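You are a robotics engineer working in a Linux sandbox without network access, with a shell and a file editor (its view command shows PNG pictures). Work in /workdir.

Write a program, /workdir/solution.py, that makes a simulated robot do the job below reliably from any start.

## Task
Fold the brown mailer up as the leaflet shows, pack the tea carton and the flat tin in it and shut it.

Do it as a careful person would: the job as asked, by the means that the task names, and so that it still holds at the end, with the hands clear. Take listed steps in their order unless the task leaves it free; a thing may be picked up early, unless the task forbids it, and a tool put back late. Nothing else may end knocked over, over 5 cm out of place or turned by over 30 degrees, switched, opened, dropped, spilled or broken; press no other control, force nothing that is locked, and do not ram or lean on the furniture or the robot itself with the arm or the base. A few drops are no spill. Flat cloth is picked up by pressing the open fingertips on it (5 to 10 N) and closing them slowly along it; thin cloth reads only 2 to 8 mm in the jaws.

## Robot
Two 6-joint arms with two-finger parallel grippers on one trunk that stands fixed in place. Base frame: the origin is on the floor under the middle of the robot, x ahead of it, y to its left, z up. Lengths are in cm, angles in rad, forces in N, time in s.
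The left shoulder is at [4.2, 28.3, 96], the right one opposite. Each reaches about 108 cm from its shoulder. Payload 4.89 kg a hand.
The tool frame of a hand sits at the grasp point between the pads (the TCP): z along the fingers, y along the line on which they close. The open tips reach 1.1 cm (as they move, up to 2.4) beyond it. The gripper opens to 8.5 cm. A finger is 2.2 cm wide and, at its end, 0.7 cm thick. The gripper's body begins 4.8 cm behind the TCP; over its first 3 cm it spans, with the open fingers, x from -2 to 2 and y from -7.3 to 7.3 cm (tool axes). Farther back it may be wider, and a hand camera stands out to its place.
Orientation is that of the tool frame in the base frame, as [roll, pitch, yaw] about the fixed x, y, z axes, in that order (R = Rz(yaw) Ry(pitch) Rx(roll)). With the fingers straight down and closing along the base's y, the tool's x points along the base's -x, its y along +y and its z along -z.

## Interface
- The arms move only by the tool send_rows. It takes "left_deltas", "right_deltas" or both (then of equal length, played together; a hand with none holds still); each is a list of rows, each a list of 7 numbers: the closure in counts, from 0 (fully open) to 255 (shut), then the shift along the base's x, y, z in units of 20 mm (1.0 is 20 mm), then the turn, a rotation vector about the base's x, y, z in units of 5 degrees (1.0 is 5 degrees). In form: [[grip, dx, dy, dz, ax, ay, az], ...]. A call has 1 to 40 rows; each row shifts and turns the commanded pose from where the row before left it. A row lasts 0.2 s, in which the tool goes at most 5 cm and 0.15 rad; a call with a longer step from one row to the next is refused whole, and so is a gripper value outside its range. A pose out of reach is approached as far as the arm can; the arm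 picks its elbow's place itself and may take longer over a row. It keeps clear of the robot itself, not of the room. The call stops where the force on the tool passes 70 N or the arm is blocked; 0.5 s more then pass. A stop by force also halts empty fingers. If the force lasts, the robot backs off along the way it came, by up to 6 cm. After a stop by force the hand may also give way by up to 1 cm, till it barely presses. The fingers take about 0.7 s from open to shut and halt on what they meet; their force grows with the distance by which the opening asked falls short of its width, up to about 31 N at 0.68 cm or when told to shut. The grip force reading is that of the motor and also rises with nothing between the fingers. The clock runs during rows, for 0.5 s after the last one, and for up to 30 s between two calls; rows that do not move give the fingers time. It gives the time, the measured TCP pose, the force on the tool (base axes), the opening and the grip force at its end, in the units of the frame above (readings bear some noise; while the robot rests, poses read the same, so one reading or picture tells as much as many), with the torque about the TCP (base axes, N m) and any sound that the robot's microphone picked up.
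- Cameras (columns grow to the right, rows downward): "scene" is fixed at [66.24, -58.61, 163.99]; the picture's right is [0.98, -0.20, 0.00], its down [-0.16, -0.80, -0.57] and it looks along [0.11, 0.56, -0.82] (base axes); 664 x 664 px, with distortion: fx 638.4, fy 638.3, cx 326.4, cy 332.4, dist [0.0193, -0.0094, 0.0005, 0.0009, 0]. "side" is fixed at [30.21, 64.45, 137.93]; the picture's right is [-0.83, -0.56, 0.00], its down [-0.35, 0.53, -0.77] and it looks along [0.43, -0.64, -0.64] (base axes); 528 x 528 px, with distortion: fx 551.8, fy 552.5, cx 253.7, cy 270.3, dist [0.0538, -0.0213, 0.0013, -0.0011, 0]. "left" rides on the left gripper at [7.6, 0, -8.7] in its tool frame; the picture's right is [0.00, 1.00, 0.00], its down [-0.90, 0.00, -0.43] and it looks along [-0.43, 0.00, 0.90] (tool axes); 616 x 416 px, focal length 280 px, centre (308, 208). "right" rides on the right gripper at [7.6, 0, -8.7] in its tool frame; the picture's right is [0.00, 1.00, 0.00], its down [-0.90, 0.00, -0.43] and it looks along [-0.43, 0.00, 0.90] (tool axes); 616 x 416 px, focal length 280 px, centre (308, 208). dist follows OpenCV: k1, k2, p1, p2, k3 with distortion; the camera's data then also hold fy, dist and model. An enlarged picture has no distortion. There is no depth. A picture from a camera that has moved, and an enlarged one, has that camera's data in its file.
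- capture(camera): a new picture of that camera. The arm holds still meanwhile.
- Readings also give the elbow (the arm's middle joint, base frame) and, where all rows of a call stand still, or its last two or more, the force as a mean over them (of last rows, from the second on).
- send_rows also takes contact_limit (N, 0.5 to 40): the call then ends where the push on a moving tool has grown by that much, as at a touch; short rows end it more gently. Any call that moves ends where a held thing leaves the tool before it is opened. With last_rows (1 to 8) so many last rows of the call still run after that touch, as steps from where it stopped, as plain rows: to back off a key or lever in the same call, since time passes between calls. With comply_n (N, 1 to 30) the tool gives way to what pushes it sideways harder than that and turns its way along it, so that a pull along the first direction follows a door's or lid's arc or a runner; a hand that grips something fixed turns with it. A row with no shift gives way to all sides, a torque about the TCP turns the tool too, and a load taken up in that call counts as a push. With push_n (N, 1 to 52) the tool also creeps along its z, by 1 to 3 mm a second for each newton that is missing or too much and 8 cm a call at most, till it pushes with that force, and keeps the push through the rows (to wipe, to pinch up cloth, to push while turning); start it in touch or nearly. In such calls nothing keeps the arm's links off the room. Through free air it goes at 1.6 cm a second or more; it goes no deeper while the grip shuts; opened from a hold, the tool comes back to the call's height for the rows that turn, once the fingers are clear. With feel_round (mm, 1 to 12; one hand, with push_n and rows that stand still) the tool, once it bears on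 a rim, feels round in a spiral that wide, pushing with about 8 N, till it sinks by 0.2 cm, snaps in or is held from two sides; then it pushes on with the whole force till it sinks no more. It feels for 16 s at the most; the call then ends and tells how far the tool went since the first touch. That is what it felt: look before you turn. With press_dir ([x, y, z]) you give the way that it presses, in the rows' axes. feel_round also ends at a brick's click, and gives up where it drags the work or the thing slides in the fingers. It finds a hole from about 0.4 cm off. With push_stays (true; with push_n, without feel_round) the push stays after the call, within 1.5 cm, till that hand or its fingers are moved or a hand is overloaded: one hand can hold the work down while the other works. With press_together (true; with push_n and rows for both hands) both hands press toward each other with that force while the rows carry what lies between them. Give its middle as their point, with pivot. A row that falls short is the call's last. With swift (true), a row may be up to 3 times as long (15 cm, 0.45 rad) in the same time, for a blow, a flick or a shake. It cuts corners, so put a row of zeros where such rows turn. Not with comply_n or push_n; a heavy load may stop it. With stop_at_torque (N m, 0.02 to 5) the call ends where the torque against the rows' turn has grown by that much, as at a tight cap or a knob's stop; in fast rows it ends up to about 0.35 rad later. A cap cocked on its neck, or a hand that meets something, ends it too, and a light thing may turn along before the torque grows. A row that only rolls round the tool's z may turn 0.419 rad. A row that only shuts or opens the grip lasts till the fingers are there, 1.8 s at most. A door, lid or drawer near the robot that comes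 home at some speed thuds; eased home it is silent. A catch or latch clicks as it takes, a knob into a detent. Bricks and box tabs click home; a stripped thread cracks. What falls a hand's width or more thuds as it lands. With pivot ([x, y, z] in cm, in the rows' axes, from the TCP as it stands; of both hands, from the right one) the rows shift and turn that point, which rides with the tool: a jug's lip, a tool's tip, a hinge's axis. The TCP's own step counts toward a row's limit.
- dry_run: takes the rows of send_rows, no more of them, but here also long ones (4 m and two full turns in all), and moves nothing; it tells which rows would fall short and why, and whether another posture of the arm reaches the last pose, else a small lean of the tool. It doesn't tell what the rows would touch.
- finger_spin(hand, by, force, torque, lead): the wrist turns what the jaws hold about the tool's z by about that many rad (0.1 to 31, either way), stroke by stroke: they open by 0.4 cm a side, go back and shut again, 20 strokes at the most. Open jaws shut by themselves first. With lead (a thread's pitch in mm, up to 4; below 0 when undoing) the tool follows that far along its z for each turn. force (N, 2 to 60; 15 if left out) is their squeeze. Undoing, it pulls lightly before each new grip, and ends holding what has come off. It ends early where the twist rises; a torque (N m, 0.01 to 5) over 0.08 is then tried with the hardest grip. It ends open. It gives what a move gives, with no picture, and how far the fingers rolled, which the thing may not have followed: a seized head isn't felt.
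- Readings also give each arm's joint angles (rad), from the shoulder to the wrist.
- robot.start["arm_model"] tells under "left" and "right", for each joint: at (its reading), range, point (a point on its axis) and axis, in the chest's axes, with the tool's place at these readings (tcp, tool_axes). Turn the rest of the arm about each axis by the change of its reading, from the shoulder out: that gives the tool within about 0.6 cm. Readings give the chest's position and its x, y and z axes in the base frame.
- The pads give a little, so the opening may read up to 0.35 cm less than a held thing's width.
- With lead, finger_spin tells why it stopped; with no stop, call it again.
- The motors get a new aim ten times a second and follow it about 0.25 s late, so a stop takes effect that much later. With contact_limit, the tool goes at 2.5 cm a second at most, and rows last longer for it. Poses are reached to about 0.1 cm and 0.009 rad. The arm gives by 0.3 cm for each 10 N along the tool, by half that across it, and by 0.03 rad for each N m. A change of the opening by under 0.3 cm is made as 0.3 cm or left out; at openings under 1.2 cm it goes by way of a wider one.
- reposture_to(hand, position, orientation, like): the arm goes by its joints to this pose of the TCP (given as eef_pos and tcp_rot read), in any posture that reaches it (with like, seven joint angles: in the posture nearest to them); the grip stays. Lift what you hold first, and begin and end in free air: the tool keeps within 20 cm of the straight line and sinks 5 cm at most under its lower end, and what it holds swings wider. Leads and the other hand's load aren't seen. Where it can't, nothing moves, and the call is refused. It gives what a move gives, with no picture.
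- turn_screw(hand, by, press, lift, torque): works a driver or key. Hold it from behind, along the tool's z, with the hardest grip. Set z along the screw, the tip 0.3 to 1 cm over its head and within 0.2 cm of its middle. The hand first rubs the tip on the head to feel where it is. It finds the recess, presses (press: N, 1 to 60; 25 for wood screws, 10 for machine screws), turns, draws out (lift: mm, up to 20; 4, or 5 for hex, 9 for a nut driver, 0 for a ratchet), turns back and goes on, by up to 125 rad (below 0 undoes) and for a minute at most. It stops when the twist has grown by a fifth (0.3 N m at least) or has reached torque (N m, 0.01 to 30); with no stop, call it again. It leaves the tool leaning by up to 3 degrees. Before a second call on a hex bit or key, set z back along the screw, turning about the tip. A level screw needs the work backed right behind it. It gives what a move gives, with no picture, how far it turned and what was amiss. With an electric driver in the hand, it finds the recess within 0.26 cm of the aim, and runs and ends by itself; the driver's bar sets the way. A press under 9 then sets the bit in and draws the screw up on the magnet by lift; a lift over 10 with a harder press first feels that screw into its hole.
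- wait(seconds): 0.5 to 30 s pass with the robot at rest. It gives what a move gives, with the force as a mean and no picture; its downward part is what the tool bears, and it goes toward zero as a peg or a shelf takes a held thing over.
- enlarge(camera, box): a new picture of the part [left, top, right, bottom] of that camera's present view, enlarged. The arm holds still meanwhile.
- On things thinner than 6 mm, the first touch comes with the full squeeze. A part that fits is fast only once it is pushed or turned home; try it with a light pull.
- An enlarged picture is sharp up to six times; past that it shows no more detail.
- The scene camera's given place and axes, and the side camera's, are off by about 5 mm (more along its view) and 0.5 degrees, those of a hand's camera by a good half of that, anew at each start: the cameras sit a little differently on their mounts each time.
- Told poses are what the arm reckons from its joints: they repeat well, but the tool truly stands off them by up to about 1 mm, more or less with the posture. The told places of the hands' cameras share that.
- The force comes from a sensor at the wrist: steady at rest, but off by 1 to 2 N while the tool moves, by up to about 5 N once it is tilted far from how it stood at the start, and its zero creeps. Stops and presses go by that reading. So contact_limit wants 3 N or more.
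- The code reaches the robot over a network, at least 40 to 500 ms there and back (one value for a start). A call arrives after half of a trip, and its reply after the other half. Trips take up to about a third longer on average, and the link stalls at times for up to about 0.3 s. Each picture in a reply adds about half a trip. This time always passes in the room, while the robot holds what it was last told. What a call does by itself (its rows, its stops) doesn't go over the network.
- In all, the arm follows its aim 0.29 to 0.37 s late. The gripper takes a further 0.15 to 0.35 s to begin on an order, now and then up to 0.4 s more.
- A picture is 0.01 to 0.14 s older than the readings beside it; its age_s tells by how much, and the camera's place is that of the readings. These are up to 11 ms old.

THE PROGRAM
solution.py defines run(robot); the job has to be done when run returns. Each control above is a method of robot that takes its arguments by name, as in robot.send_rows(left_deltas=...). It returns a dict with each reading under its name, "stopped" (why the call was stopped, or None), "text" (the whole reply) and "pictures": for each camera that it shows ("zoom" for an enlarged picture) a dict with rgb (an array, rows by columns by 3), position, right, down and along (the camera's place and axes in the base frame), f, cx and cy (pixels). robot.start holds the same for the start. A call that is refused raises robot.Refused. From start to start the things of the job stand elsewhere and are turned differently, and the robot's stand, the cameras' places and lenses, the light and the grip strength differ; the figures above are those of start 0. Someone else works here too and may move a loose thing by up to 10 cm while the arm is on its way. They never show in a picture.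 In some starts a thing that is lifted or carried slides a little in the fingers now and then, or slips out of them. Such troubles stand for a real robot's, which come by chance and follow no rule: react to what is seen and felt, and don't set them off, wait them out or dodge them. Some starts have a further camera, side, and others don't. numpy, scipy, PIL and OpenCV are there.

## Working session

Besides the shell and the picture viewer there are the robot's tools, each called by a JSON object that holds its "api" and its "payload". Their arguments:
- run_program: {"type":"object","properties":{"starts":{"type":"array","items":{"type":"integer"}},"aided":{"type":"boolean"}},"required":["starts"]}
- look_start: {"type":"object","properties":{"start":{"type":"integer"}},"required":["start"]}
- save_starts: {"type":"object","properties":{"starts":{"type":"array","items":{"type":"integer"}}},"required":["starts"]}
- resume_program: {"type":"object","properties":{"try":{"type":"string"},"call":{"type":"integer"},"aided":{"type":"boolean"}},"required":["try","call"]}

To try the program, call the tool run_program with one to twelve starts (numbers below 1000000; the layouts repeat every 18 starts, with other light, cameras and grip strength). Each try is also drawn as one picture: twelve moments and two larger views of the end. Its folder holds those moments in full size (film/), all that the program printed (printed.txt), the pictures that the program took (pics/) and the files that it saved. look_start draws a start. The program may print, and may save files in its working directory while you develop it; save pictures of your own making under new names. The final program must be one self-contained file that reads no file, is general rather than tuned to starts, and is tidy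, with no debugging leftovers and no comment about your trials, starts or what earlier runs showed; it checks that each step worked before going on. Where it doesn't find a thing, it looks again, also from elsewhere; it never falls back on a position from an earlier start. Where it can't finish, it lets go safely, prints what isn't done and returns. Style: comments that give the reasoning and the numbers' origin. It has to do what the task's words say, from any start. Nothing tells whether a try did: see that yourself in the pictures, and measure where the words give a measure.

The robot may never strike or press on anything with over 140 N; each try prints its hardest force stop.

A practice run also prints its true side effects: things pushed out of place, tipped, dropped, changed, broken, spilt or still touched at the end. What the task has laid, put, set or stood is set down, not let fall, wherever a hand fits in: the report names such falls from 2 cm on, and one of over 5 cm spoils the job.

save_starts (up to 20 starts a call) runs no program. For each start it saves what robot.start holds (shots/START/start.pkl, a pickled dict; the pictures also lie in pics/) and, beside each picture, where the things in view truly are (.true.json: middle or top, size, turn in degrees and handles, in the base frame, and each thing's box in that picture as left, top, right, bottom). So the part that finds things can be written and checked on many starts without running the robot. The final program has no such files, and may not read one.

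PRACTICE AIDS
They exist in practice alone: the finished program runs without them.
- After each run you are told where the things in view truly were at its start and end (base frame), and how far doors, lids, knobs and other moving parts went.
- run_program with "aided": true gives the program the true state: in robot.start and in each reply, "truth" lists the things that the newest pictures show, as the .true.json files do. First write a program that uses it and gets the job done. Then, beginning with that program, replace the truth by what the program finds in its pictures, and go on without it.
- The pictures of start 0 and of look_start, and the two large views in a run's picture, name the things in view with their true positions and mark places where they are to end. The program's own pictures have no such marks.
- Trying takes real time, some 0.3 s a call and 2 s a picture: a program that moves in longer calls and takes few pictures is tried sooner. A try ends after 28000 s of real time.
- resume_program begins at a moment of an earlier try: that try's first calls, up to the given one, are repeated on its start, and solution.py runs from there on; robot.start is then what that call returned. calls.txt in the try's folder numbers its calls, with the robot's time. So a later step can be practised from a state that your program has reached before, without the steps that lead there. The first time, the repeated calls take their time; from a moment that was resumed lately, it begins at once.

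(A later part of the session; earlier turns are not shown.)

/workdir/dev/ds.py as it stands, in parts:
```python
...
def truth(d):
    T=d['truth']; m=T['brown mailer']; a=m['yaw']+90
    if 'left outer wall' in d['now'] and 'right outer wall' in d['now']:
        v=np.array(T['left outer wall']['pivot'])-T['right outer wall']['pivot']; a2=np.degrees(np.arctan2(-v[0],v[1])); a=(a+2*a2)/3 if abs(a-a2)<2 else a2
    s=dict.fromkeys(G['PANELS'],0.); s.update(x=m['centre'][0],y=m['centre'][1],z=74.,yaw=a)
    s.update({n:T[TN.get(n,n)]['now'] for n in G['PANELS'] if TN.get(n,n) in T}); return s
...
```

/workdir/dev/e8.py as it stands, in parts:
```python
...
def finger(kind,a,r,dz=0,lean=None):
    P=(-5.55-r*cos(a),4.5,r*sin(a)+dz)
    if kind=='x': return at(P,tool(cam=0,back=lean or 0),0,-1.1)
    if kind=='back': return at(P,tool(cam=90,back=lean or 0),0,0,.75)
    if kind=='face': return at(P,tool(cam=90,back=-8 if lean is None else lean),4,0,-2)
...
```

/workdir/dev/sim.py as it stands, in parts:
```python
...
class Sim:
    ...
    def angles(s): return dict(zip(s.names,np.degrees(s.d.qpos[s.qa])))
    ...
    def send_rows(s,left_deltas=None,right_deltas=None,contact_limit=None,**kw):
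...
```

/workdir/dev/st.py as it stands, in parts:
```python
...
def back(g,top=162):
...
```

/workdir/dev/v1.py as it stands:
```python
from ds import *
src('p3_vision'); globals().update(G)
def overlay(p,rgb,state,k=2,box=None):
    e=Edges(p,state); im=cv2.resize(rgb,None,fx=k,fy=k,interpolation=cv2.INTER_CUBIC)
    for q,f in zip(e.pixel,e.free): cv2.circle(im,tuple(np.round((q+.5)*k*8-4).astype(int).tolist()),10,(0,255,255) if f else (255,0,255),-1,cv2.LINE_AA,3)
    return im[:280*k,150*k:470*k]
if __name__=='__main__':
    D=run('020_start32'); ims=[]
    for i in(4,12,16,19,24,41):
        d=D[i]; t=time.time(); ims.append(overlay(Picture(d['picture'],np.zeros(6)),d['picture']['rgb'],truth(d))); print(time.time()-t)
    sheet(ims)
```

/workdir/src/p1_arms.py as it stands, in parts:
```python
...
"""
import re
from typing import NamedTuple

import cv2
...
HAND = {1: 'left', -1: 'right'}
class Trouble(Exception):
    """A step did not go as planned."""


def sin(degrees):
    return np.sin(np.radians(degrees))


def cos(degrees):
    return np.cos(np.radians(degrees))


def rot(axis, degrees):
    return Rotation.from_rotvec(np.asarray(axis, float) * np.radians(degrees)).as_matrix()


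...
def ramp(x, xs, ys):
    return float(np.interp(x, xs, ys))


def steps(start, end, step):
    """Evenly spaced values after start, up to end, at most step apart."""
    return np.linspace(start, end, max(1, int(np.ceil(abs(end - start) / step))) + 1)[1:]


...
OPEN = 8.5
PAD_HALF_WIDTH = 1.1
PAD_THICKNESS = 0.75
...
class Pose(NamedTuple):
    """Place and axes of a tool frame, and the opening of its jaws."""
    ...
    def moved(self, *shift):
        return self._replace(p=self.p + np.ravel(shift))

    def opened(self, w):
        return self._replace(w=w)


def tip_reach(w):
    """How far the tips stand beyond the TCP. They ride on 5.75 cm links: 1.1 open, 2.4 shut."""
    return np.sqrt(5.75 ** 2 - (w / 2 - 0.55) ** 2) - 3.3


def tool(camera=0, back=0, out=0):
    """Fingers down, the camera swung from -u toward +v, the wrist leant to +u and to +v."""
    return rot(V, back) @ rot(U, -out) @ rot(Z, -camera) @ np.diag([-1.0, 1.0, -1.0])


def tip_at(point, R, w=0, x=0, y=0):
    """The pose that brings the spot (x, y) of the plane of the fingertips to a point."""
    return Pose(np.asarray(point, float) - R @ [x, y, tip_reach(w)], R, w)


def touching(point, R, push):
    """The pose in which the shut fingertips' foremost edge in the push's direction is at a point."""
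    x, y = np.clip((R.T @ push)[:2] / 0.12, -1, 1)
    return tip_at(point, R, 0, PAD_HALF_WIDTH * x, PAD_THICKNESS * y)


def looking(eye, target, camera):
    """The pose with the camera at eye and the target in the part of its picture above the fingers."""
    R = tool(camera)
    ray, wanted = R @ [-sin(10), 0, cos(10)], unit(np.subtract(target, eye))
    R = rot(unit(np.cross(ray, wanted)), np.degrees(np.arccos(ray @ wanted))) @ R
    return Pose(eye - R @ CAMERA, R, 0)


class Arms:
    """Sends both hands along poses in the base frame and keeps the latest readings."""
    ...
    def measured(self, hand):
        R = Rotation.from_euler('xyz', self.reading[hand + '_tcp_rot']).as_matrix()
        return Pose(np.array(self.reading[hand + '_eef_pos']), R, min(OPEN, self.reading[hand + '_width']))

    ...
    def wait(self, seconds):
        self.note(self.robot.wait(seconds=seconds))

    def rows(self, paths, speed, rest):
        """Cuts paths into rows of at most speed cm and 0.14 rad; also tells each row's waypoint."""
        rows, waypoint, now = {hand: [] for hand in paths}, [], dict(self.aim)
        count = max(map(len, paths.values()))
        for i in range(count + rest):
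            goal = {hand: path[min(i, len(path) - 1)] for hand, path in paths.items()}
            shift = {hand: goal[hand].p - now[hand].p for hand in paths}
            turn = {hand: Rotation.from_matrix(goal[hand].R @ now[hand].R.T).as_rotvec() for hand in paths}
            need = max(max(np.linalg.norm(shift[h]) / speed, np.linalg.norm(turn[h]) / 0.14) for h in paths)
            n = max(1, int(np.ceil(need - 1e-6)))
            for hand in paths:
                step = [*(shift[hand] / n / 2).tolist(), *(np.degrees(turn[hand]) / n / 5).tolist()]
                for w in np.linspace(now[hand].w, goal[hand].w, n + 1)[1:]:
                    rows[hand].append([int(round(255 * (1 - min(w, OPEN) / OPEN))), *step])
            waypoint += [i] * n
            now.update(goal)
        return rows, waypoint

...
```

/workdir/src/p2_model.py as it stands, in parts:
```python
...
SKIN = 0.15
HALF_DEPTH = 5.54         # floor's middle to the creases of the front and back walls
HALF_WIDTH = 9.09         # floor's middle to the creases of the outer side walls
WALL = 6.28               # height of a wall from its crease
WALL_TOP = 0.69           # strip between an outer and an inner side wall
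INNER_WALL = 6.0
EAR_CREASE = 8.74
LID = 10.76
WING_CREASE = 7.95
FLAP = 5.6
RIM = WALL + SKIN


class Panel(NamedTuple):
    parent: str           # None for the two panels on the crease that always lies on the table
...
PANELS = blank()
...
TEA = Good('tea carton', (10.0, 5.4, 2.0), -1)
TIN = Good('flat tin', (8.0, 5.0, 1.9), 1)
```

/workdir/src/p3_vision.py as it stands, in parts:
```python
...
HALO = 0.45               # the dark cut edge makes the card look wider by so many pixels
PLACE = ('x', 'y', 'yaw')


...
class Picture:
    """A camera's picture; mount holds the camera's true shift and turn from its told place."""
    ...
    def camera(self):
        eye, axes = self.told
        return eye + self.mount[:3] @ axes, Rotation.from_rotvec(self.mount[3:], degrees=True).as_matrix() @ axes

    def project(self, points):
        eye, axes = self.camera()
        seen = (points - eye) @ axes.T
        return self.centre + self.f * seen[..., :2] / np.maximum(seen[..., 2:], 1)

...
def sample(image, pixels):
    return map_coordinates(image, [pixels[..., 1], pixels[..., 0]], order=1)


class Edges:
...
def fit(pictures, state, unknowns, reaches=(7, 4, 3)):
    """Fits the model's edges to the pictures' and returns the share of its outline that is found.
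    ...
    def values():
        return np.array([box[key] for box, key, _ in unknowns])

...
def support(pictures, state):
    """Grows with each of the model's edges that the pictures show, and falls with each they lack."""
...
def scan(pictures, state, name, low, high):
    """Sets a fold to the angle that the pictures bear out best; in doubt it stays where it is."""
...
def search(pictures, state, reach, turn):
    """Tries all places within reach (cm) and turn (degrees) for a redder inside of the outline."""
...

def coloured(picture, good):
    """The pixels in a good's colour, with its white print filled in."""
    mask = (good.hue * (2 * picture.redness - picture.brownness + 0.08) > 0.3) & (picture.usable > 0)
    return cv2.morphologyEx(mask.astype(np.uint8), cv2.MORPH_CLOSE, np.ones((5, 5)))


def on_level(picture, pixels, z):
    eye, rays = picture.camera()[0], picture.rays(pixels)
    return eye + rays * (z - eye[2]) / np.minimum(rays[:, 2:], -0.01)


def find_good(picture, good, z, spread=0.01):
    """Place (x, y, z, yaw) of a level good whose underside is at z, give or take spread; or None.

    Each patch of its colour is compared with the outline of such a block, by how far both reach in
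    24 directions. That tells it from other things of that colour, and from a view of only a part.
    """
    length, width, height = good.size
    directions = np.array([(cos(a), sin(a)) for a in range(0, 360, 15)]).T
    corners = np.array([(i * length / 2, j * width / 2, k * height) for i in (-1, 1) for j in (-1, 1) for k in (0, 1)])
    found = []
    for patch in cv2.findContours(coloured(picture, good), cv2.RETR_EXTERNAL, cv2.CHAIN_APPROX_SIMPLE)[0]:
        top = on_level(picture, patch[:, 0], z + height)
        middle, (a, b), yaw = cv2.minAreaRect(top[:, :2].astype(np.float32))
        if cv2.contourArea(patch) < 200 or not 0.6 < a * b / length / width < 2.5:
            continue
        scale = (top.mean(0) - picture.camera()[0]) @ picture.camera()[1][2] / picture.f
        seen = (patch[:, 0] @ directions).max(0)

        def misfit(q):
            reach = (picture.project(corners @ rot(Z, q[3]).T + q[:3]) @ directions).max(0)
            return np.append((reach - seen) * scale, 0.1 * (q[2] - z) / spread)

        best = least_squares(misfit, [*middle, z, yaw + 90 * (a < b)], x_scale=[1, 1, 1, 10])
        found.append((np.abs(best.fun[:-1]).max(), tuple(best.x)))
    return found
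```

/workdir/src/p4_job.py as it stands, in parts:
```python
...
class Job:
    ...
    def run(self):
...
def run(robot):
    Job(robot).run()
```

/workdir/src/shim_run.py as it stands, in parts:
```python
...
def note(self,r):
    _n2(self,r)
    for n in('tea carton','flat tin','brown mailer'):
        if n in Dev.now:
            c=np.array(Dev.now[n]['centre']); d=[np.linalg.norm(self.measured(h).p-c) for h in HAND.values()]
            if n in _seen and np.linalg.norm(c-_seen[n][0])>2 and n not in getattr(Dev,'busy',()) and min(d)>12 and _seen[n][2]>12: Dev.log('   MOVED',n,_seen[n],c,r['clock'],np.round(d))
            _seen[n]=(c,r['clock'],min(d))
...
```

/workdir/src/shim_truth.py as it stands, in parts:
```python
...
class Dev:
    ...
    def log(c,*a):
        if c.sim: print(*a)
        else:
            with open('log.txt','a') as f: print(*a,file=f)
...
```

View /workdir/dev/out/a.png

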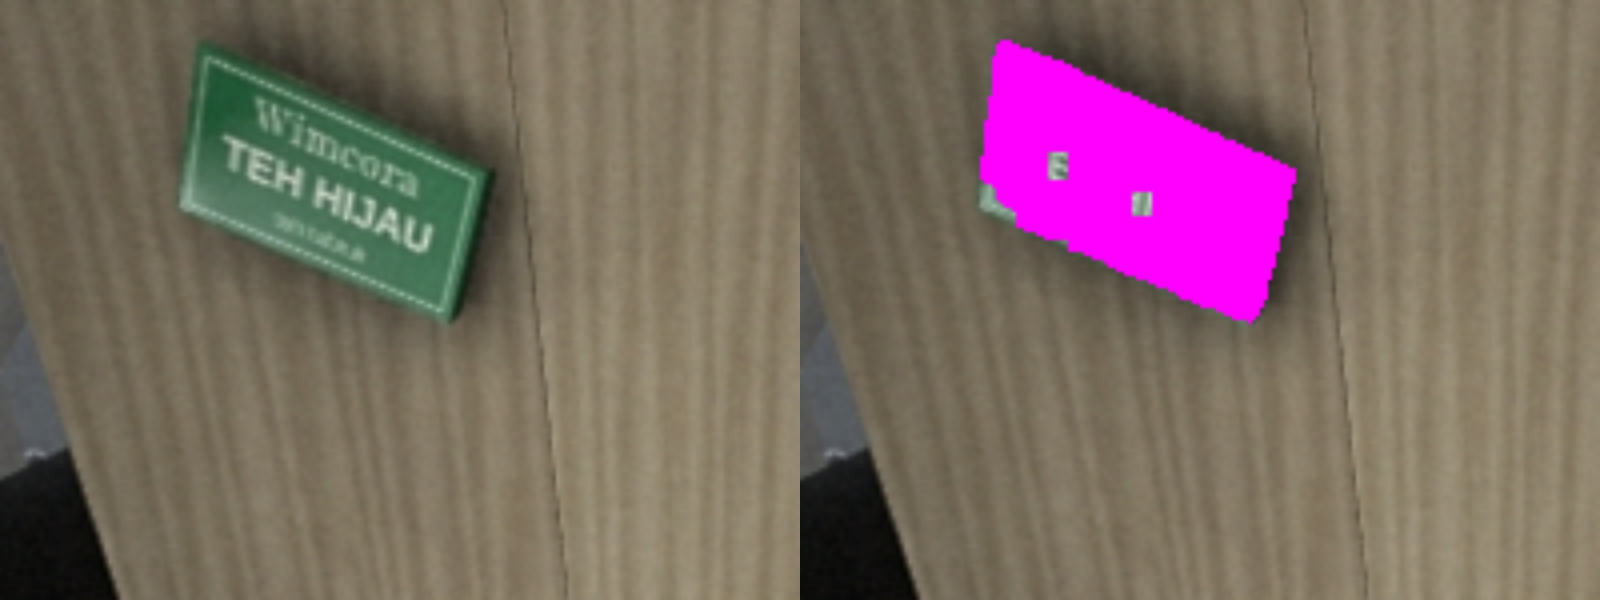

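```bash
cd /workdir/src; python - <<'E'
s=open('p3_vision.py').read()
s=s[:s.index("def coloured(")]+'''def coloured(picture, good):
    """The pixels in a good's colour, with its white print filled in."""
    # log(red * blue / green ** 2) is about -0.08 for wood and card, -1.5 for the tea, 1.5 for the tin.
    mask = (good.hue * (2 * picture.redness - picture.brownness + 0.08) > 0.25) & (picture.usable > 0)
    return cv2.morphologyEx(mask.astype(np.uint8), cv2.MORPH_CLOSE, np.ones((5, 5)))


def on_level(picture, pixels, z):
    eye, rays = picture.camera()[0], picture.rays(pixels)
    return eye + rays * (z - eye[2]) / np.minimum(rays[:, 2:], -0.01)


def find_good(picture, good, z, held=False):
    """Place (x, y, z, yaw) of a level good with its underside at z, or near z if held; or None.

    Each patch of its colour is compared with the outline of such a block, by how far both reach in
    24 directions. That tells it from other things of that colour.
    """
    length, width, height = good.size
    directions = np.array([(cos(a), sin(a)) for a in range(0, 360, 15)]).T
    corners = np.array([(i * length / 2, j * width / 2, k * height) for i in (-1, 1) for j in (-1, 1) for k in (0, 1)])
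    eye, axes = picture.camera()
    in_full_view = cv2.erode(picture.usable, np.ones((3, 3)))
    least, place = 0.25, None                     # the true good fits to about 0.1
    for patch in cv2.findContours(coloured(picture, good), cv2.RETR_EXTERNAL, cv2.CHAIN_APPROX_SIMPLE)[0]:
        patch = patch[:, 0]
        top = on_level(picture, patch, z + height)
        middle, (a, b), yaw = cv2.minAreaRect(top[:, :2].astype(np.float32))
        depth = (top.mean(0) - eye) @ axes[2]
        if depth > 55 or not 0.6 < a * b / length / width < 2.5 or not (held or sample(in_full_view, patch).all()):
            continue

        def misfit(q):
            outline = picture.project(corners @ rot(Z, q[3]).T + q[:3])
            miss = (outline @ directions).max(0) - (patch @ directions).max(0)
            return np.append(miss * depth / picture.f, (q[2] - z) * (0.1 if held else 10))

        best = least_squares(misfit, [*middle, z, yaw + 90 * (a < b)], loss='soft_l1', f_scale=0.15)
        if np.abs(best.fun).mean() < least:
            least, place = np.abs(best.fun).mean(), best.x
    return place


class Eyes:
    """Takes the pictures and keeps what they tell of the mailer and the goods."""

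    def __init__(self, robot, arms):
        self.robot, self.arms = robot, arms
        self.state = dict.fromkeys([*PLACE, 'z', *PANELS], 0.0)
        self.mounts = {hand: np.zeros(6) for hand in HAND.values()}
        self.goods = {}

    def take(self, hand):
        reply = self.robot.capture(camera=hand)
        self.arms.note(reply)
        return Picture(reply['pictures'][hand], self.mounts[hand])

    def place(self):
        return [(self.state, key, spread) for key, spread in zip(PLACE, (0.5, 0.5, 1.5))]

    def find_blank(self, pictures):
        """Finds the flat blank anywhere in view, and roughly how high the table is."""
        search(pictures, self.state, 24, 60)
        unknowns = [(self.state, key, 3) for key in (*PLACE, 'z')]
        return fit(pictures, self.state, unknowns, (10, 7, 4, 3)) > FOUND

    def calibrate(self, pictures):
        """Finds how the cameras sit, to about 0.3 cm and degrees off their told places."""
        unknowns = [(mount, i, 0.3) for mount in self.mounts.values() for i in range(6)]
        return self.track(pictures, {}) and fit(pictures, self.state, self.place() + unknowns, (7, 4, 3, 3)) > FOUND

    def track(self, pictures, expected):
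        """Finds the mailer near its last place and measures the folds expected at given angles."""
        state, before = self.state, dict(self.state)
        state.update(expected)

        def unknowns():                           # a fold that is locked square stays so
            folds = [name for name in PANELS if name in expected or name in STANDING and state['back wall']]
            return self.place() + [(state, name, 5 if name in expected else 2) for name in folds if state[name] != 90]

        if fit(pictures, state, unknowns(), (7, 4)) < FOUND:      # someone may have moved it
            near = dict(state)
            state.update(expected)
            search(pictures, state, 12, 24)
            fit(pictures, state, unknowns(), (7, 4))
            state.update(max(near, dict(state), key=lambda s: support(pictures, s)))
        for name in PANELS:
            if name in expected:
                low, high = sorted((before[name], expected[name]))
                scan(pictures, state, name, low - 15, high + 20)
                if expected[name] == 90 and abs(state[name] - 90) < 15:
                    state[name] = 90
        self.share = fit(pictures, state, unknowns(), (4, 3))
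        if self.share > FOUND:
            return True
        state.update(before)
        return False

    def find_goods(self, picture):
        """Notes the goods that lie on the table in full view, and returns them."""
        places = {good: find_good(picture, good, self.state['z']) for good in (TEA, TIN)}
        found = {good: place for good, place in places.items() if place is not None}
        self.goods.update(found)
        return found

    def is_packed(self, pictures, good):
        """Whether a good shows through the tray's opening, and nowhere around it."""
        s = self.state
        spots = np.vstack([on_level(picture, np.argwhere(coloured(picture, good))[:, ::-1], s['z'] + RIM)
                           for picture in pictures])
        u, v, _ = np.abs((spots - (s['x'], s['y'], 0)) @ rot(Z, s['yaw'])).T
        beyond = np.maximum(u - HALF_DEPTH, v - HALF_WIDTH)
        return np.sum(beyond < 0) > 200 + 10 * np.sum((beyond > 0.5) & (beyond < 3))
'''
s=s.replace("PLACE = ('x', 'y', 'yaw')\n","""FOUND = 0.55              # share of the outline that has to be seen; a good fit has 0.75 to 0.95
PLACE = ('x', 'y', 'yaw')
STANDING = ('front wall', 'back wall', 'lid')     # these shift a little when others are folded
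""")
open('p3_vision.py','w').write(s)
E
cd ../dev; cat > v5.py <<'E'
from v1 import *
import sys
sh=lambda n:''.join(w[0] for w in n.split()).upper()
def expected(d,k):
    w=d['where'][0]; h=d['hand']
    if w=='crease_walls': return {'front wall':63,'back wall':45}
    if w=='fold_front_wall': return {'front wall':89,'left front ear':-17,'right front ear':-17}
    if w=='fold_back_wall': return {'back wall':89,'front wall':89,'left back ear':-17,'right back ear':-17}
    if w=='fold_ears': a=89 if k else 85; return {'back wall':a,'front wall':a,h+' front ear':86,h+' back ear':86}
    if w=='crease_side': return {h+' wall top':25,h+' inner wall':10}
    if w=='roll_side': return {h+' '+n:90 for n in('outer wall','wall top','inner wall')}
    if w=='fold_wing': return {h+' wing':96}
    if w=='crease_flap': return {'flap':38,'lid':0}
    if w=='shut': return {'lid':91,'flap':89}
    return {}
if __name__=='__main__':
  for r in sys.argv[1:]:
    D=run(f'020_start{r}'); E=Eyes(None,None); s=E.state; pic=lambda d:Picture(d['picture'],E.mounts[d['hand']]); T=truth(D[0])
    err=lambda:np.array([s[k]-T[k] for k in (*PLACE,'z')])
    s.update(x=52,z=75.); t=time.time(); ok=E.find_blank([pic(d) for d in D[:2]]); print(r,'blank',ok,err(),'%.1fs'%(time.time()-t))
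    s['z']=74; t=time.time(); ok=E.calibrate([pic(d) for d in D[2:6]]); print('calib',ok,err(),*E.mounts.values(),'%.1fs'%(time.time()-t))
    seen={}; i=6
    while i<len(D):
        d=D[i]
        if d['where'][-1]!='look': i+=1; continue
        P=[pic(x) for x in D[i:i+2]]; T=truth(D[i+1]); w=d['where'][0]; k=seen.get(w,0); seen[w]=k+1
        if w=='crease_walls': s.update({k:d['state'][k] for k in PLACE})
        t=time.time(); ok=E.track(P,expected(d,k)); t=time.time()-t; e=err()[:3]
        print(i,w[:12].ljust(12),'q%.2f %.1fs'%(E.share,t),e,' '.join(f'{sh(n)}={s[n]:.0f}({T[n]:.0f})' for n in PANELS if abs(s[n]-T[n])>3 and 'tab' not in n),[E.is_packed(P,g) for g in(TEA,TIN)] if 'pack' in w else '')
        for n in PANELS:
            if abs(s[n]-T[n])>15: s[n]=T[n]
        if abs(e[:2]).max()>.5: s.update({k:T[k] for k in PLACE})
        i+=2
E
python v5.py 32 0 27 > /tmp/a 2>&1 & python v5.py 20 8 > /tmp/b 2>&1; wait; cat /tmp/a /tmp/b
```

```text
32 blank True [ 0.2  -0.23  0.05  0.41] 3.4s
calib False [ 0.2  -0.23  0.05  0.  ] [0. 0. 0. 0. 0. 0.] [0. 0. 0. 0. 0. 0.] 9.4s
6 look         q0.74 0.5s [ 0.18 -0.41 -0.1 ]  
8 crease_walls q0.66 10.9s [ 0.38 -0.24 -0.14]  
10 fold_front_w q0.75 2.8s [ 0.41 -0.03 -0.02]  
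12 fold_back_wa q0.76 11.6s [ 0.3  -0.11 -0.25] FW=84(80) LBE=-22(-26) 
14 fold_ears    q0.82 8.8s [ 0.48 -0.18 -0.94] LBE=-22(-26) 
16 fold_ears    q0.79 13.8s [ 0.26 -0.36  0.15]  
18 crease_side  q0.78 4.4s [ 0.32 -0.3   0.11]  
20 roll_side    q0.76 11.6s [ 0.33 -0.48 -0.29] LBE=86(90) 
22 crease_side  q0.87 4.3s [ 0.5  -0.15 -0.59] LBE=86(90) 
24 roll_side    q0.81 5.8s [ 0.55  0.11 -0.52] FW=93(89) LBE=86(90) RFE=86(90) RBE=86(90) 
29 pack_tea     q0.80 0.2s [ 0.38 -0.34  0.68] LBE=86(90) RFE=86(90) RBE=86(90) [np.False_, np.False_]
34 pack_tin     q0.84 0.4s [ 0.52  0.16 -0.38] FW=93(90) LBE=86(90) RFE=86(90) RBE=86(90) [np.False_, np.True_]
36 fold_wing    q0.90 1.4s [ 0.53 -0.04 -0.8 ] LBE=86(90) RFE=86(90) RBE=86(90) RW=86(90) 
38 fold_wing    q0.73 1.4s [ 0.3  -0.44  0.66] LBE=86(90) RFE=86(90) RBE=86(90) RW=86(100) 
40 crease_flap  q0.89 2.9s [ 0.42 -0.32  1.01] FW=93(90) LBE=86(90) RFE=86(90) RBE=86(90) RW=86(99) 
42 shut         q0.85 5.5s [ 0.27 -0.47  0.58] L=108(91) LBE=86(90) RFE=86(90) RBE=86(90) RW=86(90) 
0 blank True [ 0.08  0.13  0.1  -0.14] 4.5s
calib True [ 0.07 -0.03  0.45  0.  ] [-0.14  0.06  0.39  0.12 -0.04 -0.08] [ 0.02 -0.18 -0.06 -0.01 -0.02  0.31] 2.2s
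6 look         q0.92 0.5s [0.01 0.04 0.06]  
8 crease_walls q0.84 12.1s [0.13 0.14 0.07]  
10 fold_front_w q0.78 2.2s [0.09 0.11 0.09]  
12 fold_back_wa q0.82 5.9s [ 0.03  0.03 -0.14] FW=82(78) LBE=-21(-28) 
14 fold_ears    q0.88 7.4s [ 0.28  0.1  -0.68] LBE=-21(-28) 
27 blank True [-0.09 -0.39 -0.09 -0.31] 5.4s
calib True [ 0.05 -0.02 -0.06  0.  ] [-0.2  -0.07  0.17 -0.07  0.01  0.12] [-0.04  0.19  0.21  0.21  0.1   0.02] 2.2s
6 look         q0.94 0.5s [ 0.07 -0.03  0.03]  
8 crease_walls q0.77 8.6s [ 0.17 -0.   -0.31]  
10 fold_front_w q0.79 4.4s [ 0.2   0.06 -0.18] FW=89(93) 
12 fold_back_wa q0.77 4.8s [ 0.1   0.01 -0.39] RBE=-21(-26) 
20 blank True [-0.04 -0.06 -0.13 -0.64] 3.8s
calib True [-0.05  0.06 -0.12  0.  ] [ 0.02  0.08 -0.24  0.13  0.1  -0.11] [0.   0.36 0.26 0.3  0.01 0.05] 0.9s
6 look         q0.98 0.1s [-0.02 -0.   -0.2 ]  
8 crease_walls q0.87 3.9s [ 0.01 -0.07  0.34]  
10 fold_front_w q0.89 1.9s [ 0.07 -0.03  0.13]  
12 fold_back_wa q0.73 12.2s [0.02 0.12 0.08] LBE=-18(-14) 
14 fold_ears    q0.81 6.2s [-0.06  0.14  0.05] LBE=-18(-14) 
16 fold_ears    q0.94 6.1s [ 0.03 -0.02  0.21]  
18 crease_side  q0.90 2.2s [ 0.05 -0.14 -0.11] LWT=22(1) LIW=8(31) 
20 roll_side    q0.94 5.6s [0.02 0.06 0.19] LWT=27(30) LIW=90(80) 
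22 crease_side  q0.81 3.9s [-0.06  0.08 -0.14] LBE=86(91) LOW=52(48) LIW=90(95) RIW=8(12) 
24 roll_side    q0.81 11.7s [-0.04  0.18 -0.25] FW=93(90) LOW=52(43) LIW=90(80) RFE=85(90) RBE=84(90) 
29 pack_tea     q0.69 0.5s [ 0.06 -0.03  0.03] FW=93(90) LOW=52(43) LIW=90(80) RFE=85(90) RBE=84(90) [np.True_, np.False_]
34 pack_tin     q0.81 0.5s [-0.    0.21  0.11] LOW=52(43) LIW=90(80) RFE=85(90) RBE=84(90) [np.True_, np.True_]
36 fold_wing    q0.91 4.0s [ 0.05  0.16 -0.28] LOW=52(42) LIW=90(80) RFE=85(90) RBE=84(90) 
38 fold_wing    q0.73 4.0s [-0.05 -0.14  0.3 ] LOW=52(42) LIW=90(80) RFE=85(90) RBE=84(90) RW=90(101) 
40 crease_flap  q0.62 5.8s [ 0.06  0.18 -0.13] BW=91(88) L=-4(-0) LW=97(92) LOW=52(42) LIW=90(79) RFE=85(90) RBE=84(90) 
42 shut         q0.94 11.0s [0.03 0.75 0.08] L=95(91) LW=97(91) LOW=52(42) LIW=90(78) RFE=85(90) RBE=84(90) 
8 blank True [-0.19 -0.07  0.01 -0.15] 5.3s
calib True [-0.03 -0.    0.07  0.  ] [-0.09 -0.06  0.67  0.05  0.01  0.01] [-0.1  -0.01  0.29  0.05  0.21  0.03] 1.4s
6 look         q0.96 0.2s [-0.01 -0.03  0.14]  
8 crease_walls q0.85 6.5s [ 0.04 -0.09 -0.05]  
10 fold_front_w q0.86 2.2s [ 0.04 -0.02 -0.07] FW=87(91) 
12 fold_back_wa q0.76 17.1s [-0.04  0.17  0.14] LBE=-30(-25) RBE=-17(-25) 
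14 fold_ears    q0.71 12.3s [ 0.    0.1  -0.58] FW=87(91) RFE=-20(-16) RBE=-17(-25) 
16 fold_ears    q0.84 5.7s [ 0.   -0.01 -0.45]  
18 crease_side  q0.92 1.6s [ 0.07  0.09 -0.38] RWT=21(1) RIW=7(30) 
20 roll_side    q0.89 7.5s [-0.01 -0.04 -0.16] RWT=21(31) RIW=90(79) 
22 crease_side  q0.76 2.0s [0.08 0.01 0.13] FW=90(84) LFE=-5(-13) RFE=82(94) RIW=90(96) 
24 roll_side    q0.67 9.5s [ 0.07 -0.11 -0.14] FW=90(87) LFE=-5(-64) ROW=51(43) RWT=21(28) RIW=90(79) 
29 pack_tea     q0.79 0.3s [ 0.03 -0.12  0.26] LFE=-64(-67) RFE=82(85) ROW=51(42) RWT=21(28) RIW=90(79) [np.True_, np.False_]
34 pack_tin     q0.77 0.3s [ 0.05 -0.13  0.08] LFE=-64(-67) RFE=82(85) ROW=51(42) RWT=21(28) RIW=90(79) [np.True_, np.True_]
36 fold_wing    q0.45 3.8s [ 0.05 -0.23  0.15] L=-1(10) LFE=-64(-69) RFE=82(86) RW=0(31) ROW=51(46) RWT=21(28) 
38 fold_wing    q0.75 2.4s [ 0.11 -0.06  1.69] LFE=-64(-68) RFE=82(86) ROW=51(45) RWT=21(31) 
40 crease_flap  q0.84 0.8s [ 0.13 -0.11  0.47] LFE=-64(-67) RFE=82(85) RW=31(28) ROW=51(44) RWT=21(31) RIW=90(84) 
42 shut         q0.84 2.9s [-0.05 -0.07 -0.59] LFE=-64(-67) RFE=82(85) RW=31(19) ROW=51(45) RWT=21(28) 
```

```bash
cd /workdir/src; python - <<'E'
s=open('p3_vision.py').read()
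old=s[s.index("    def calibrate("):s.index("    def track(")]
new='''    def calibrate(self, pictures):
        """Finds how the cameras sit, some 0.3 cm and degrees off their told places."""
        search(pictures[:2], self.state, 12, 24)
        fit(pictures, self.state, self.place())
        unknowns = [(mount, i, 0.3) for mount in self.mounts.values() for i in range(6)]
        return fit(pictures, self.state, self.place() + unknowns, (7, 4, 3, 3)) > FOUND

'''
s=s.replace(old,new); open('p3_vision.py','w').write(s)
E
cd ../dev; cat > v6.py <<'E'
from v5 import *
for sel in ([2,3,4,5],[2,3,0,1,4,5],[2,3,0,1,4,5,6,7],[2,3,0,1]):
  A=[]
  for r in (0,8,20,27,31,32):
    D=run(f'020_start{r}'); E=Eyes(None,None); s=E.state; pic=lambda d:Picture(d['picture'],E.mounts[d['hand']]); T=truth(D[0]); s.update(T)
    ok=E.calibrate([pic(D[i]) for i in sel]); i=8; R=[]
    while i<len(D):
        d=D[i]
        if d['where'][-1]!='look': i+=1; continue
        P=[pic(x) for x in D[i:i+2]]; T=truth(D[i+1]); s.update(T)
        fit(P,s,E.place()+[(s,n,2) for n in STANDING]); 
        if d['where'][0]!='shut': R.append([s[k]-T[k] for k in PLACE])
        i+=2
    R=np.array(R); A.append(R); print('  ',r,ok,R.mean(0),abs(R).max(0),*E.mounts.values())
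  A=np.vstack(A); print(sel,np.sqrt((A**2).mean(0)),abs(A).max(0))
E
python v6.py
```

```text
   0 True [ 0.15  0.09 -0.26] [0.27 0.14 0.65] [-0.14  0.06  0.39  0.12 -0.04 -0.08] [ 0.02 -0.18 -0.06 -0.01 -0.02  0.31]
   8 True [ 0.04 -0.02 -0.05] [0.15 0.13 0.63] [-0.09 -0.06  0.67  0.05  0.01  0.01] [-0.1  -0.01  0.29  0.05  0.21  0.03]
   20 True [ 0.02 -0.03  0.03] [0.06 0.4  0.5 ] [ 0.02  0.08 -0.24  0.13  0.1  -0.11] [0.   0.36 0.26 0.3  0.01 0.05]
   27 True [ 0.18  0.02 -0.27] [0.19 0.06 0.3 ] [-0.2  -0.07  0.17 -0.07  0.01  0.12] [-0.04  0.19  0.21  0.21  0.1   0.02]
   31 True [-0.05  0.05  0.31] [0.13 0.23 0.88] [-0.25  0.04  0.32  0.08  0.08 -0.33] [-0.08  0.09 -0.03  0.02  0.03  0.31]
   32 True [ 0.12  0.05 -0.11] [0.18 0.28 0.72] [-0.   -0.31  0.14 -0.15  0.09 -0.03] [ 0.23  0.04 -0.08 -0.02 -0.27 -0.07]
[2, 3, 4, 5] [0.1  0.13 0.36] [0.27 0.4  0.88]
   0 True [ 0.15  0.09 -0.28] [0.27 0.13 0.67] [-0.15  0.04  0.38  0.17 -0.04 -0.13] [ 0.08 -0.17 -0.1  -0.02  0.07  0.33]
   8 True [ 0.05 -0.01 -0.01] [0.16 0.13 0.68] [-0.12 -0.08  0.64  0.08 -0.05  0.03] [-0.08 -0.05  0.27  0.11  0.22  0.09]
   20 True [ 0.02 -0.04 -0.01] [0.06 0.4  0.51] [ 0.02  0.03 -0.26  0.21  0.12 -0.14] [0.01 0.32 0.32 0.31 0.06 0.02]
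   27 True [ 0.18  0.01 -0.3 ] [0.19 0.06 0.33] [-0.19 -0.06  0.17 -0.09  0.03  0.1 ] [-0.05  0.15  0.19  0.28  0.1  -0.01]
   31 True [-0.04  0.05  0.24] [0.12 0.21 0.8 ] [-0.24  0.1   0.36  0.01  0.11 -0.39] [-0.07  0.1  -0.01  0.01  0.05  0.26]
   32 True [ 0.13  0.04 -0.1 ] [0.19 0.26 0.77] [-0.02 -0.32  0.12 -0.11  0.05 -0.01] [ 0.23  0.06 -0.11 -0.05 -0.24 -0.09]
[2, 3, 0, 1, 4, 5] [0.1  0.12 0.35] [0.27 0.4  0.8 ]
   0 True [ 0.15  0.07 -0.28] [0.25 0.1  0.67] [-0.16  0.01  0.45  0.19 -0.06 -0.14] [ 0.09 -0.19 -0.09 -0.01  0.07  0.33]
   8 True [ 0.04 -0.01 -0.04] [0.16 0.13 0.69] [-0.11 -0.07  0.63  0.08 -0.04  0.02] [-0.03 -0.07  0.29  0.12  0.27  0.09]
   20 True [ 0.01 -0.03  0.05] [0.09 0.36 0.51] [-0.02 -0.   -0.28  0.22  0.07 -0.07] [-0.03  0.34  0.31  0.3   0.03  0.05]
   27 True [ 0.18  0.02 -0.3 ] [0.19 0.06 0.33] [-0.19 -0.05  0.17 -0.09  0.03  0.1 ] [-0.05  0.15  0.2   0.27  0.1  -0.03]
   31 True [ 0.03 -0.    0.16] [0.17 0.12 0.69] [-0.11  0.24  0.54 -0.11  0.22 -0.49] [-0.1   0.17 -0.03 -0.01  0.05  0.23]
   32 True [ 0.13  0.04 -0.08] [0.19 0.26 0.77] [-0.01 -0.35  0.14 -0.09  0.06  0.02] [ 0.23  0.06 -0.11 -0.05 -0.24 -0.08]
[2, 3, 0, 1, 4, 5, 6, 7] [0.1  0.11 0.34] [0.25 0.36 0.77]
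   0 True [ 0.18  0.17 -0.38] [0.36 0.2  0.78] [-0.1   0.04  0.27  0.14  0.03 -0.08] [ 0.08 -0.08 -0.05  0.02  0.1   0.22]
   8 True [ 0.05 -0.03  0.02] [0.12 0.18 0.77] [-0.09  0.    0.65  0.06  0.01  0.14] [-0.1   0.01  0.28  0.08  0.17  0.01]
   20 True [ 0.07 -0.07 -0.02] [0.11 0.46 0.52] [ 0.06  0.13 -0.21  0.15  0.13 -0.08] [-0.01  0.28  0.38  0.32  0.11  0.  ]
   27 True [ 0.2  -0.05 -0.42] [0.26 0.09 0.43] [-0.08 -0.03  0.23 -0.03  0.06  0.04] [-0.06  0.15  0.12  0.2   0.14 -0.18]
   31 True [0.2  0.12 0.16] [0.45 0.33 0.82] [ 0.03  0.1   0.44 -0.14  0.14 -0.33] [-0.31  0.22  0.1   0.05  0.15  0.19]
   32 True [ 0.18  0.02 -0.1 ] [0.24 0.24 0.81] [ 0.01 -0.32  0.18 -0.11  0.02  0.02] [ 0.2   0.02 -0.06 -0.03 -0.19 -0.1 ]
[2, 3, 0, 1] [0.17 0.16 0.39] [0.45 0.46 0.82]
```

```bash
cd /workdir/src; python - <<'E'
s=open('p1_arms.py').read()
s=s.replace("import re\nfrom typing","import re\nfrom contextlib import suppress\nfrom typing")
s=s.replace('''    """A step did not go as planned."""

''','''    """A step did not go as planned."""


class OutOfReach(Trouble):
    """A hand has stayed short of its aim."""

''')
old=s[s.index("    def rows(self"):]
new='''    def rows(self, paths, speed, rest=0, turn_rate=0.14):
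        """Cuts paths into rows of at most speed cm and turn_rate rad; also tells each row's waypoint."""
        rows, waypoint, now = {hand + '_deltas': [] for hand in paths}, [], dict(self.aim)
        for i in range(max(map(len, paths.values())) + rest):
            goal = {hand: path[min(i, len(path) - 1)] for hand, path in paths.items()}
            shift = {hand: goal[hand].p - now[hand].p for hand in paths}
            turn = {hand: Rotation.from_matrix(goal[hand].R @ now[hand].R.T).as_rotvec() for hand in paths}
            need = max(max(np.linalg.norm(shift[h]) / speed, np.linalg.norm(turn[h]) / turn_rate) for h in paths)
            n = max(1, int(np.ceil(need - 1e-6)))
            for hand in paths:
                step = [*(shift[hand] / n / 2).tolist(), *(np.degrees(turn[hand]) / n / 5).tolist()]
                for w in np.linspace(now[hand].w, goal[hand].w, n + 1)[1:]:
                    rows[hand + '_deltas'].append([int(round(255 * (1 - min(w, OPEN) / OPEN))), *step])
            waypoint += [i] * n
            now.update(goal)
        return rows, waypoint

    def can_follow(self, paths):
        return 'fall short' not in self.robot.dry_run(**self.rows(paths, 30, turn_rate=1)[0])['text']

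    def follow(self, paths, speed=3.0, rest=0, **options):
        """Follows {hand: [Pose]}, then rests some rows. Returns False if contact_limit ended it."""
        for _ in range(8):
            rows, waypoint = self.rows(paths, speed, rest)
            for first in range(0, len(waypoint), 40):
                self.note(self.robot.send_rows(**{key: r[first:first + 40] for key, r in rows.items()}, **options))
                why = self.reading['stopped']
                if why:
                    break
            else:
                return self.arrive({hand: path[-1] for hand, path in paths.items()})
            # A stop sets the aims of both hands to where they are, so a holding hand goes slack.
            row = re.search(r'row (\\d+)', why)
            row = min(len(waypoint), first + (int(row[1]) if row else 1)) - 1
            paths = {hand: paths[hand][min(waypoint[row], len(paths[hand]) - 1):] if hand in paths else [aim]
                     for hand, aim in self.aim.items()}
            for hand, aim in self.aim.items():
                w = OPEN * (1 - rows[hand + '_deltas'][row][0] / 255) if hand + '_deltas' in rows else aim.w
                self.aim[hand] = self.measured(hand).opened(w)
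            if 'left the tool' not in why:        # a panel that slides off a pad reads as a loss too
                break
        if 'contact_limit' in options and 'as was asked' in why:
            return False
        raise Trouble(why)

    def arrive(self, aims):
        """A pose out of reach is not refused: the arm stays short of it and counts on from there."""
        self.aim.update(aims)
        # The arm gives by 0.3 cm for each 10 N at the most.
        short = [hand for hand, aim in aims.items() if np.linalg.norm(self.measured(hand).p - aim.p)
                 > 0.7 + 0.04 * np.linalg.norm(self.force(hand))]
        for hand in short:
            self.aim[hand] = self.measured(hand).opened(aims[hand].w)
        if short:
            raise OutOfReach(f'the {short[0]} hand does not get there')
        return True

'''
s=s.replace(old,new); open('p1_arms.py','w').write(s)
E
cat > p4_job.py <<'E'
# -------------------------------------------------------------------------------------------- job

def swing(inward, angle):
    """Unit vectors along a panel, crease to edge, and out of its inner face.

    inward points from the edge to the crease while the panel lies flat.
    """
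    return -inward * cos(angle) + Z * sin(angle), inward * sin(angle) + Z * cos(angle)


def lid_frame(lid, flap):
    """The flap's crease, direction and outer normal; the lid's angle counts from upright."""
    crease = np.array([HALF_DEPTH, 0, RIM]) + LID * (Z * cos(lid) - U * sin(lid))
    return crease, Z * cos(lid + flap) - U * sin(lid + flap), U * cos(lid + flap) + Z * sin(lid + flap)


# Ways of holding the mailer still. Each gives the holding hand's way in and its way out. A pin
# aims 1.2 below the card's top face, which the arm's give turns into about 25 N.

def pin(point, R, approach, leave):
    down = touching((*point, 0), R, -Z)
    return ([down.moved(d) for d in (*approach, 6 * Z, 1.2 * Z, -0.9 * Z)],
            [down.moved(d) for d in leave])


def pin_back_wall():
    """Leant away, so that the floor can swing up past upright beside it."""
    R = tool(-90, back=26, out=-32)
    return pin((9.6, 1), R, [(0, -8, 16), (0, -2, 9)], [-3 * R[:, 2], -3 * R[:, 2] + (0, -6, 10)])


def pin_outer_wall():
    """Across the tray, on the working side's outer wall, just inside the crease to be made."""
    return pin((-1.5, 12.8), tool(-90, back=-12, out=-10), [(-3, -25, 14), (-3, 0, 12)], [2 * Z, (-2, 0, 10)])


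def pin_floor():
    return pin((-0.8, -3.6), tool(-50, out=-12), [(-1.5, 0, 11)], [2 * Z, 9 * Z, (-1, -6, 14), (-3, -16, 16)])


def pin_side():
    """Open fingers on the flat side wall: two points, so that the blank cannot turn."""
    down = tip_at((0, -17.5, 0), tool(-90, out=-20), OPEN, PAD_HALF_WIDTH)
    return [down.moved(z * Z) for z in (16, 6, 3, 1.2, -0.9)], [down.moved(z * Z) for z in (2, 16)]


def pinch_front_wall():
    grip = tip_at((-HALF_DEPTH, -5.5, 4.3), tool(-90, out=-20), 3)
    way = [grip.moved(-d * grip.R[:, 2]) for d in (13, 6, 3, 0)]
    return way + [grip.opened(0)], [grip, grip, way[0]]


def brace_back_wall():
    """A fingertip behind the tray, the hand leant aside and out of the lid's way."""
    brace = touching((HALF_DEPTH + SKIN, 0.6, 4.8), rot(Z, 46) @ tool(-90, out=-48), -U)
    way = [brace.moved(d) for d in ((0, -20, 8), (3, -12, 4), (3, 0, 1), (0.8, 0, 0), (0, 0, 0))]
    return way, way[2::-1]


# Eye and camera roll for looks at the mailer. The first two are always used, the others at need.
VIEWS = (((-10, 25, 33), 65), ((-18, 15, 35), 35), ((0, 28, 34), 90), ((-14, 22, 44), 60))
BUMP = 10                 # force that ends a move which should meet nothing
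ANY = -180                # least angle of a fold that is only measured


class Job:
    def __init__(self, robot):
        self.arms = Arms(robot)
        self.eyes = Eyes(robot, self.arms)
        self.state = self.eyes.state
        self.side = 1                             # of the working hand
        self.holds = {}                           # hand: (way of holding, its last pose, way out)
        self.way_back = None                      # to where the good in hand was picked up

    # ---- moving in the mailer's frame

    @property
    def worker(self):
        return HAND[self.side]

    @property
    def holder(self):
        return HAND[-self.side]

    def near(self, part):
        """The name of a panel on the working side."""
        return f'{self.worker} {part}'

    def frame(self, side):
        """Origin and axes of the mailer's frame, mirrored for the right hand."""
        s = self.state
        return np.array([s['x'], s['y'], s['z']]), rot(Z, s['yaw']) * [1, side, 1]

    def world(self, pose, side=None):
        side = side or self.side
        origin, axes = self.frame(side)
        return Pose(origin + axes @ pose.p, axes @ pose.R * [1, side, 1], pose.w)

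    def local(self, point):
        origin, axes = self.frame(self.side)
        return (point - origin) @ axes

    def move(self, work=None, hold=None, **options):
        paths = {hand: [self.world(p) for p in ([path] if isinstance(path, Pose) else path)]
                 for hand, path in ((self.worker, work), (self.holder, hold)) if path is not None}
        return self.arms.follow(paths, **options)

    def move_freely(self, work=None, hold=None, speed=0.5):
        """A slow move, for where the hand passes close to things."""
        if not self.move(work, hold, speed=speed, contact_limit=BUMP):
            raise Trouble('something is in the way')

    def force(self):
        return self.arms.force(self.worker) @ self.frame(self.side)[1]

    def tip(self):
        pose = self.arms.measured(self.worker)
        return self.local(pose.p + pose.R[:, 2] * tip_reach(pose.w))

    def check_pinch(self):
        if self.arms.measured(self.worker).w < 0.12:              # card reads 0.3, empty jaws 0
            raise Trouble('there is no card in the jaws')

    def park(self, *hands):
        """Beside the mailer, but not so near the shoulder that the arm is in its own way."""
        paths = {}
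        for s, hand in HAND.items():
            if hand in hands:
                place = np.array([np.clip(self.state['x'] + 4, 48, 60), 31 * s, self.state['z'] + 23])
                paths[hand] = [Pose(place, tool(90 * s, out=5 * s), OPEN)]
        self.arms.follow(paths, speed=4.5)

    def hold(self, way):
        """The holding hand takes hold, unless it has it already; then the working hand lets go."""
        way_in, way_out = way()
        last = self.world(way_in[-1])
        had, there, _ = self.holds.get(self.holder, (None, last, None))
        anew = had is not way or np.linalg.norm(there.p - last.p) > 1.2
        if anew:
            self.release(self.holder)
            self.move(hold=way_in[:-3], speed=4)
            self.move_freely(hold=way_in[-3:-1])
            self.holds[self.holder] = way, last, [self.world(p) for p in way_out]
            self.move(hold=way_in[-1], speed=0.7, rest=2)
        self.release(self.worker)
        return anew

    def release(self, *hands):
        for hand in hands:
            if hand in self.holds:
                self.arms.follow({hand: self.holds.pop(hand)[2]}, speed=4)

    def let_go(self):
        """Puts back a good in hand; then both hands open a little and back away as they point."""
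        if self.way_back and self.has_good():
            here = self.arms.aim[self.worker]
            self.arms.follow({self.worker: [here.moved(Z * max(0, 13 - self.tip()[2]))]})
            self.move(self.way_back[:-1])
            self.move(self.way_back[-1], speed=0.3, contact_limit=4)
        self.way_back = None
        for hand in (self.worker, self.holder):
            if hand not in self.holds:
                aim = self.arms.aim[hand].opened(min(OPEN, self.arms.aim[hand].w + 1.5))
                self.arms.follow({hand: [aim, aim, aim.moved(-12 * aim.R[:, 2])]}, speed=2)
            self.release(hand)
            self.park(hand)

    # ---- looking and checking

    def pictures_from(self, eye, target, camera, sides):
        """The hands on these sides each take a picture, from the same place on their own side."""
        with suppress(OutOfReach):                # a picture from short of there will do
            self.arms.follow({HAND[s]: [self.world(looking(eye, target, camera), s)] for s in sides}, speed=4.5)
        return [self.eyes.take(HAND[s]) for s in sides]

    def look(self, expected=None):
        """Finds the mailer anew, and measures the folds that are expected at the given angles."""
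        pictures = []
        for eye, camera in VIEWS:
            pictures += self.pictures_from(eye, (0, 4, 3), camera, [self.side])
            if len(pictures) > 1 and self.eyes.track(pictures, expected or {}):
                return pictures
        raise Trouble('the mailer is not to be seen as it should be')

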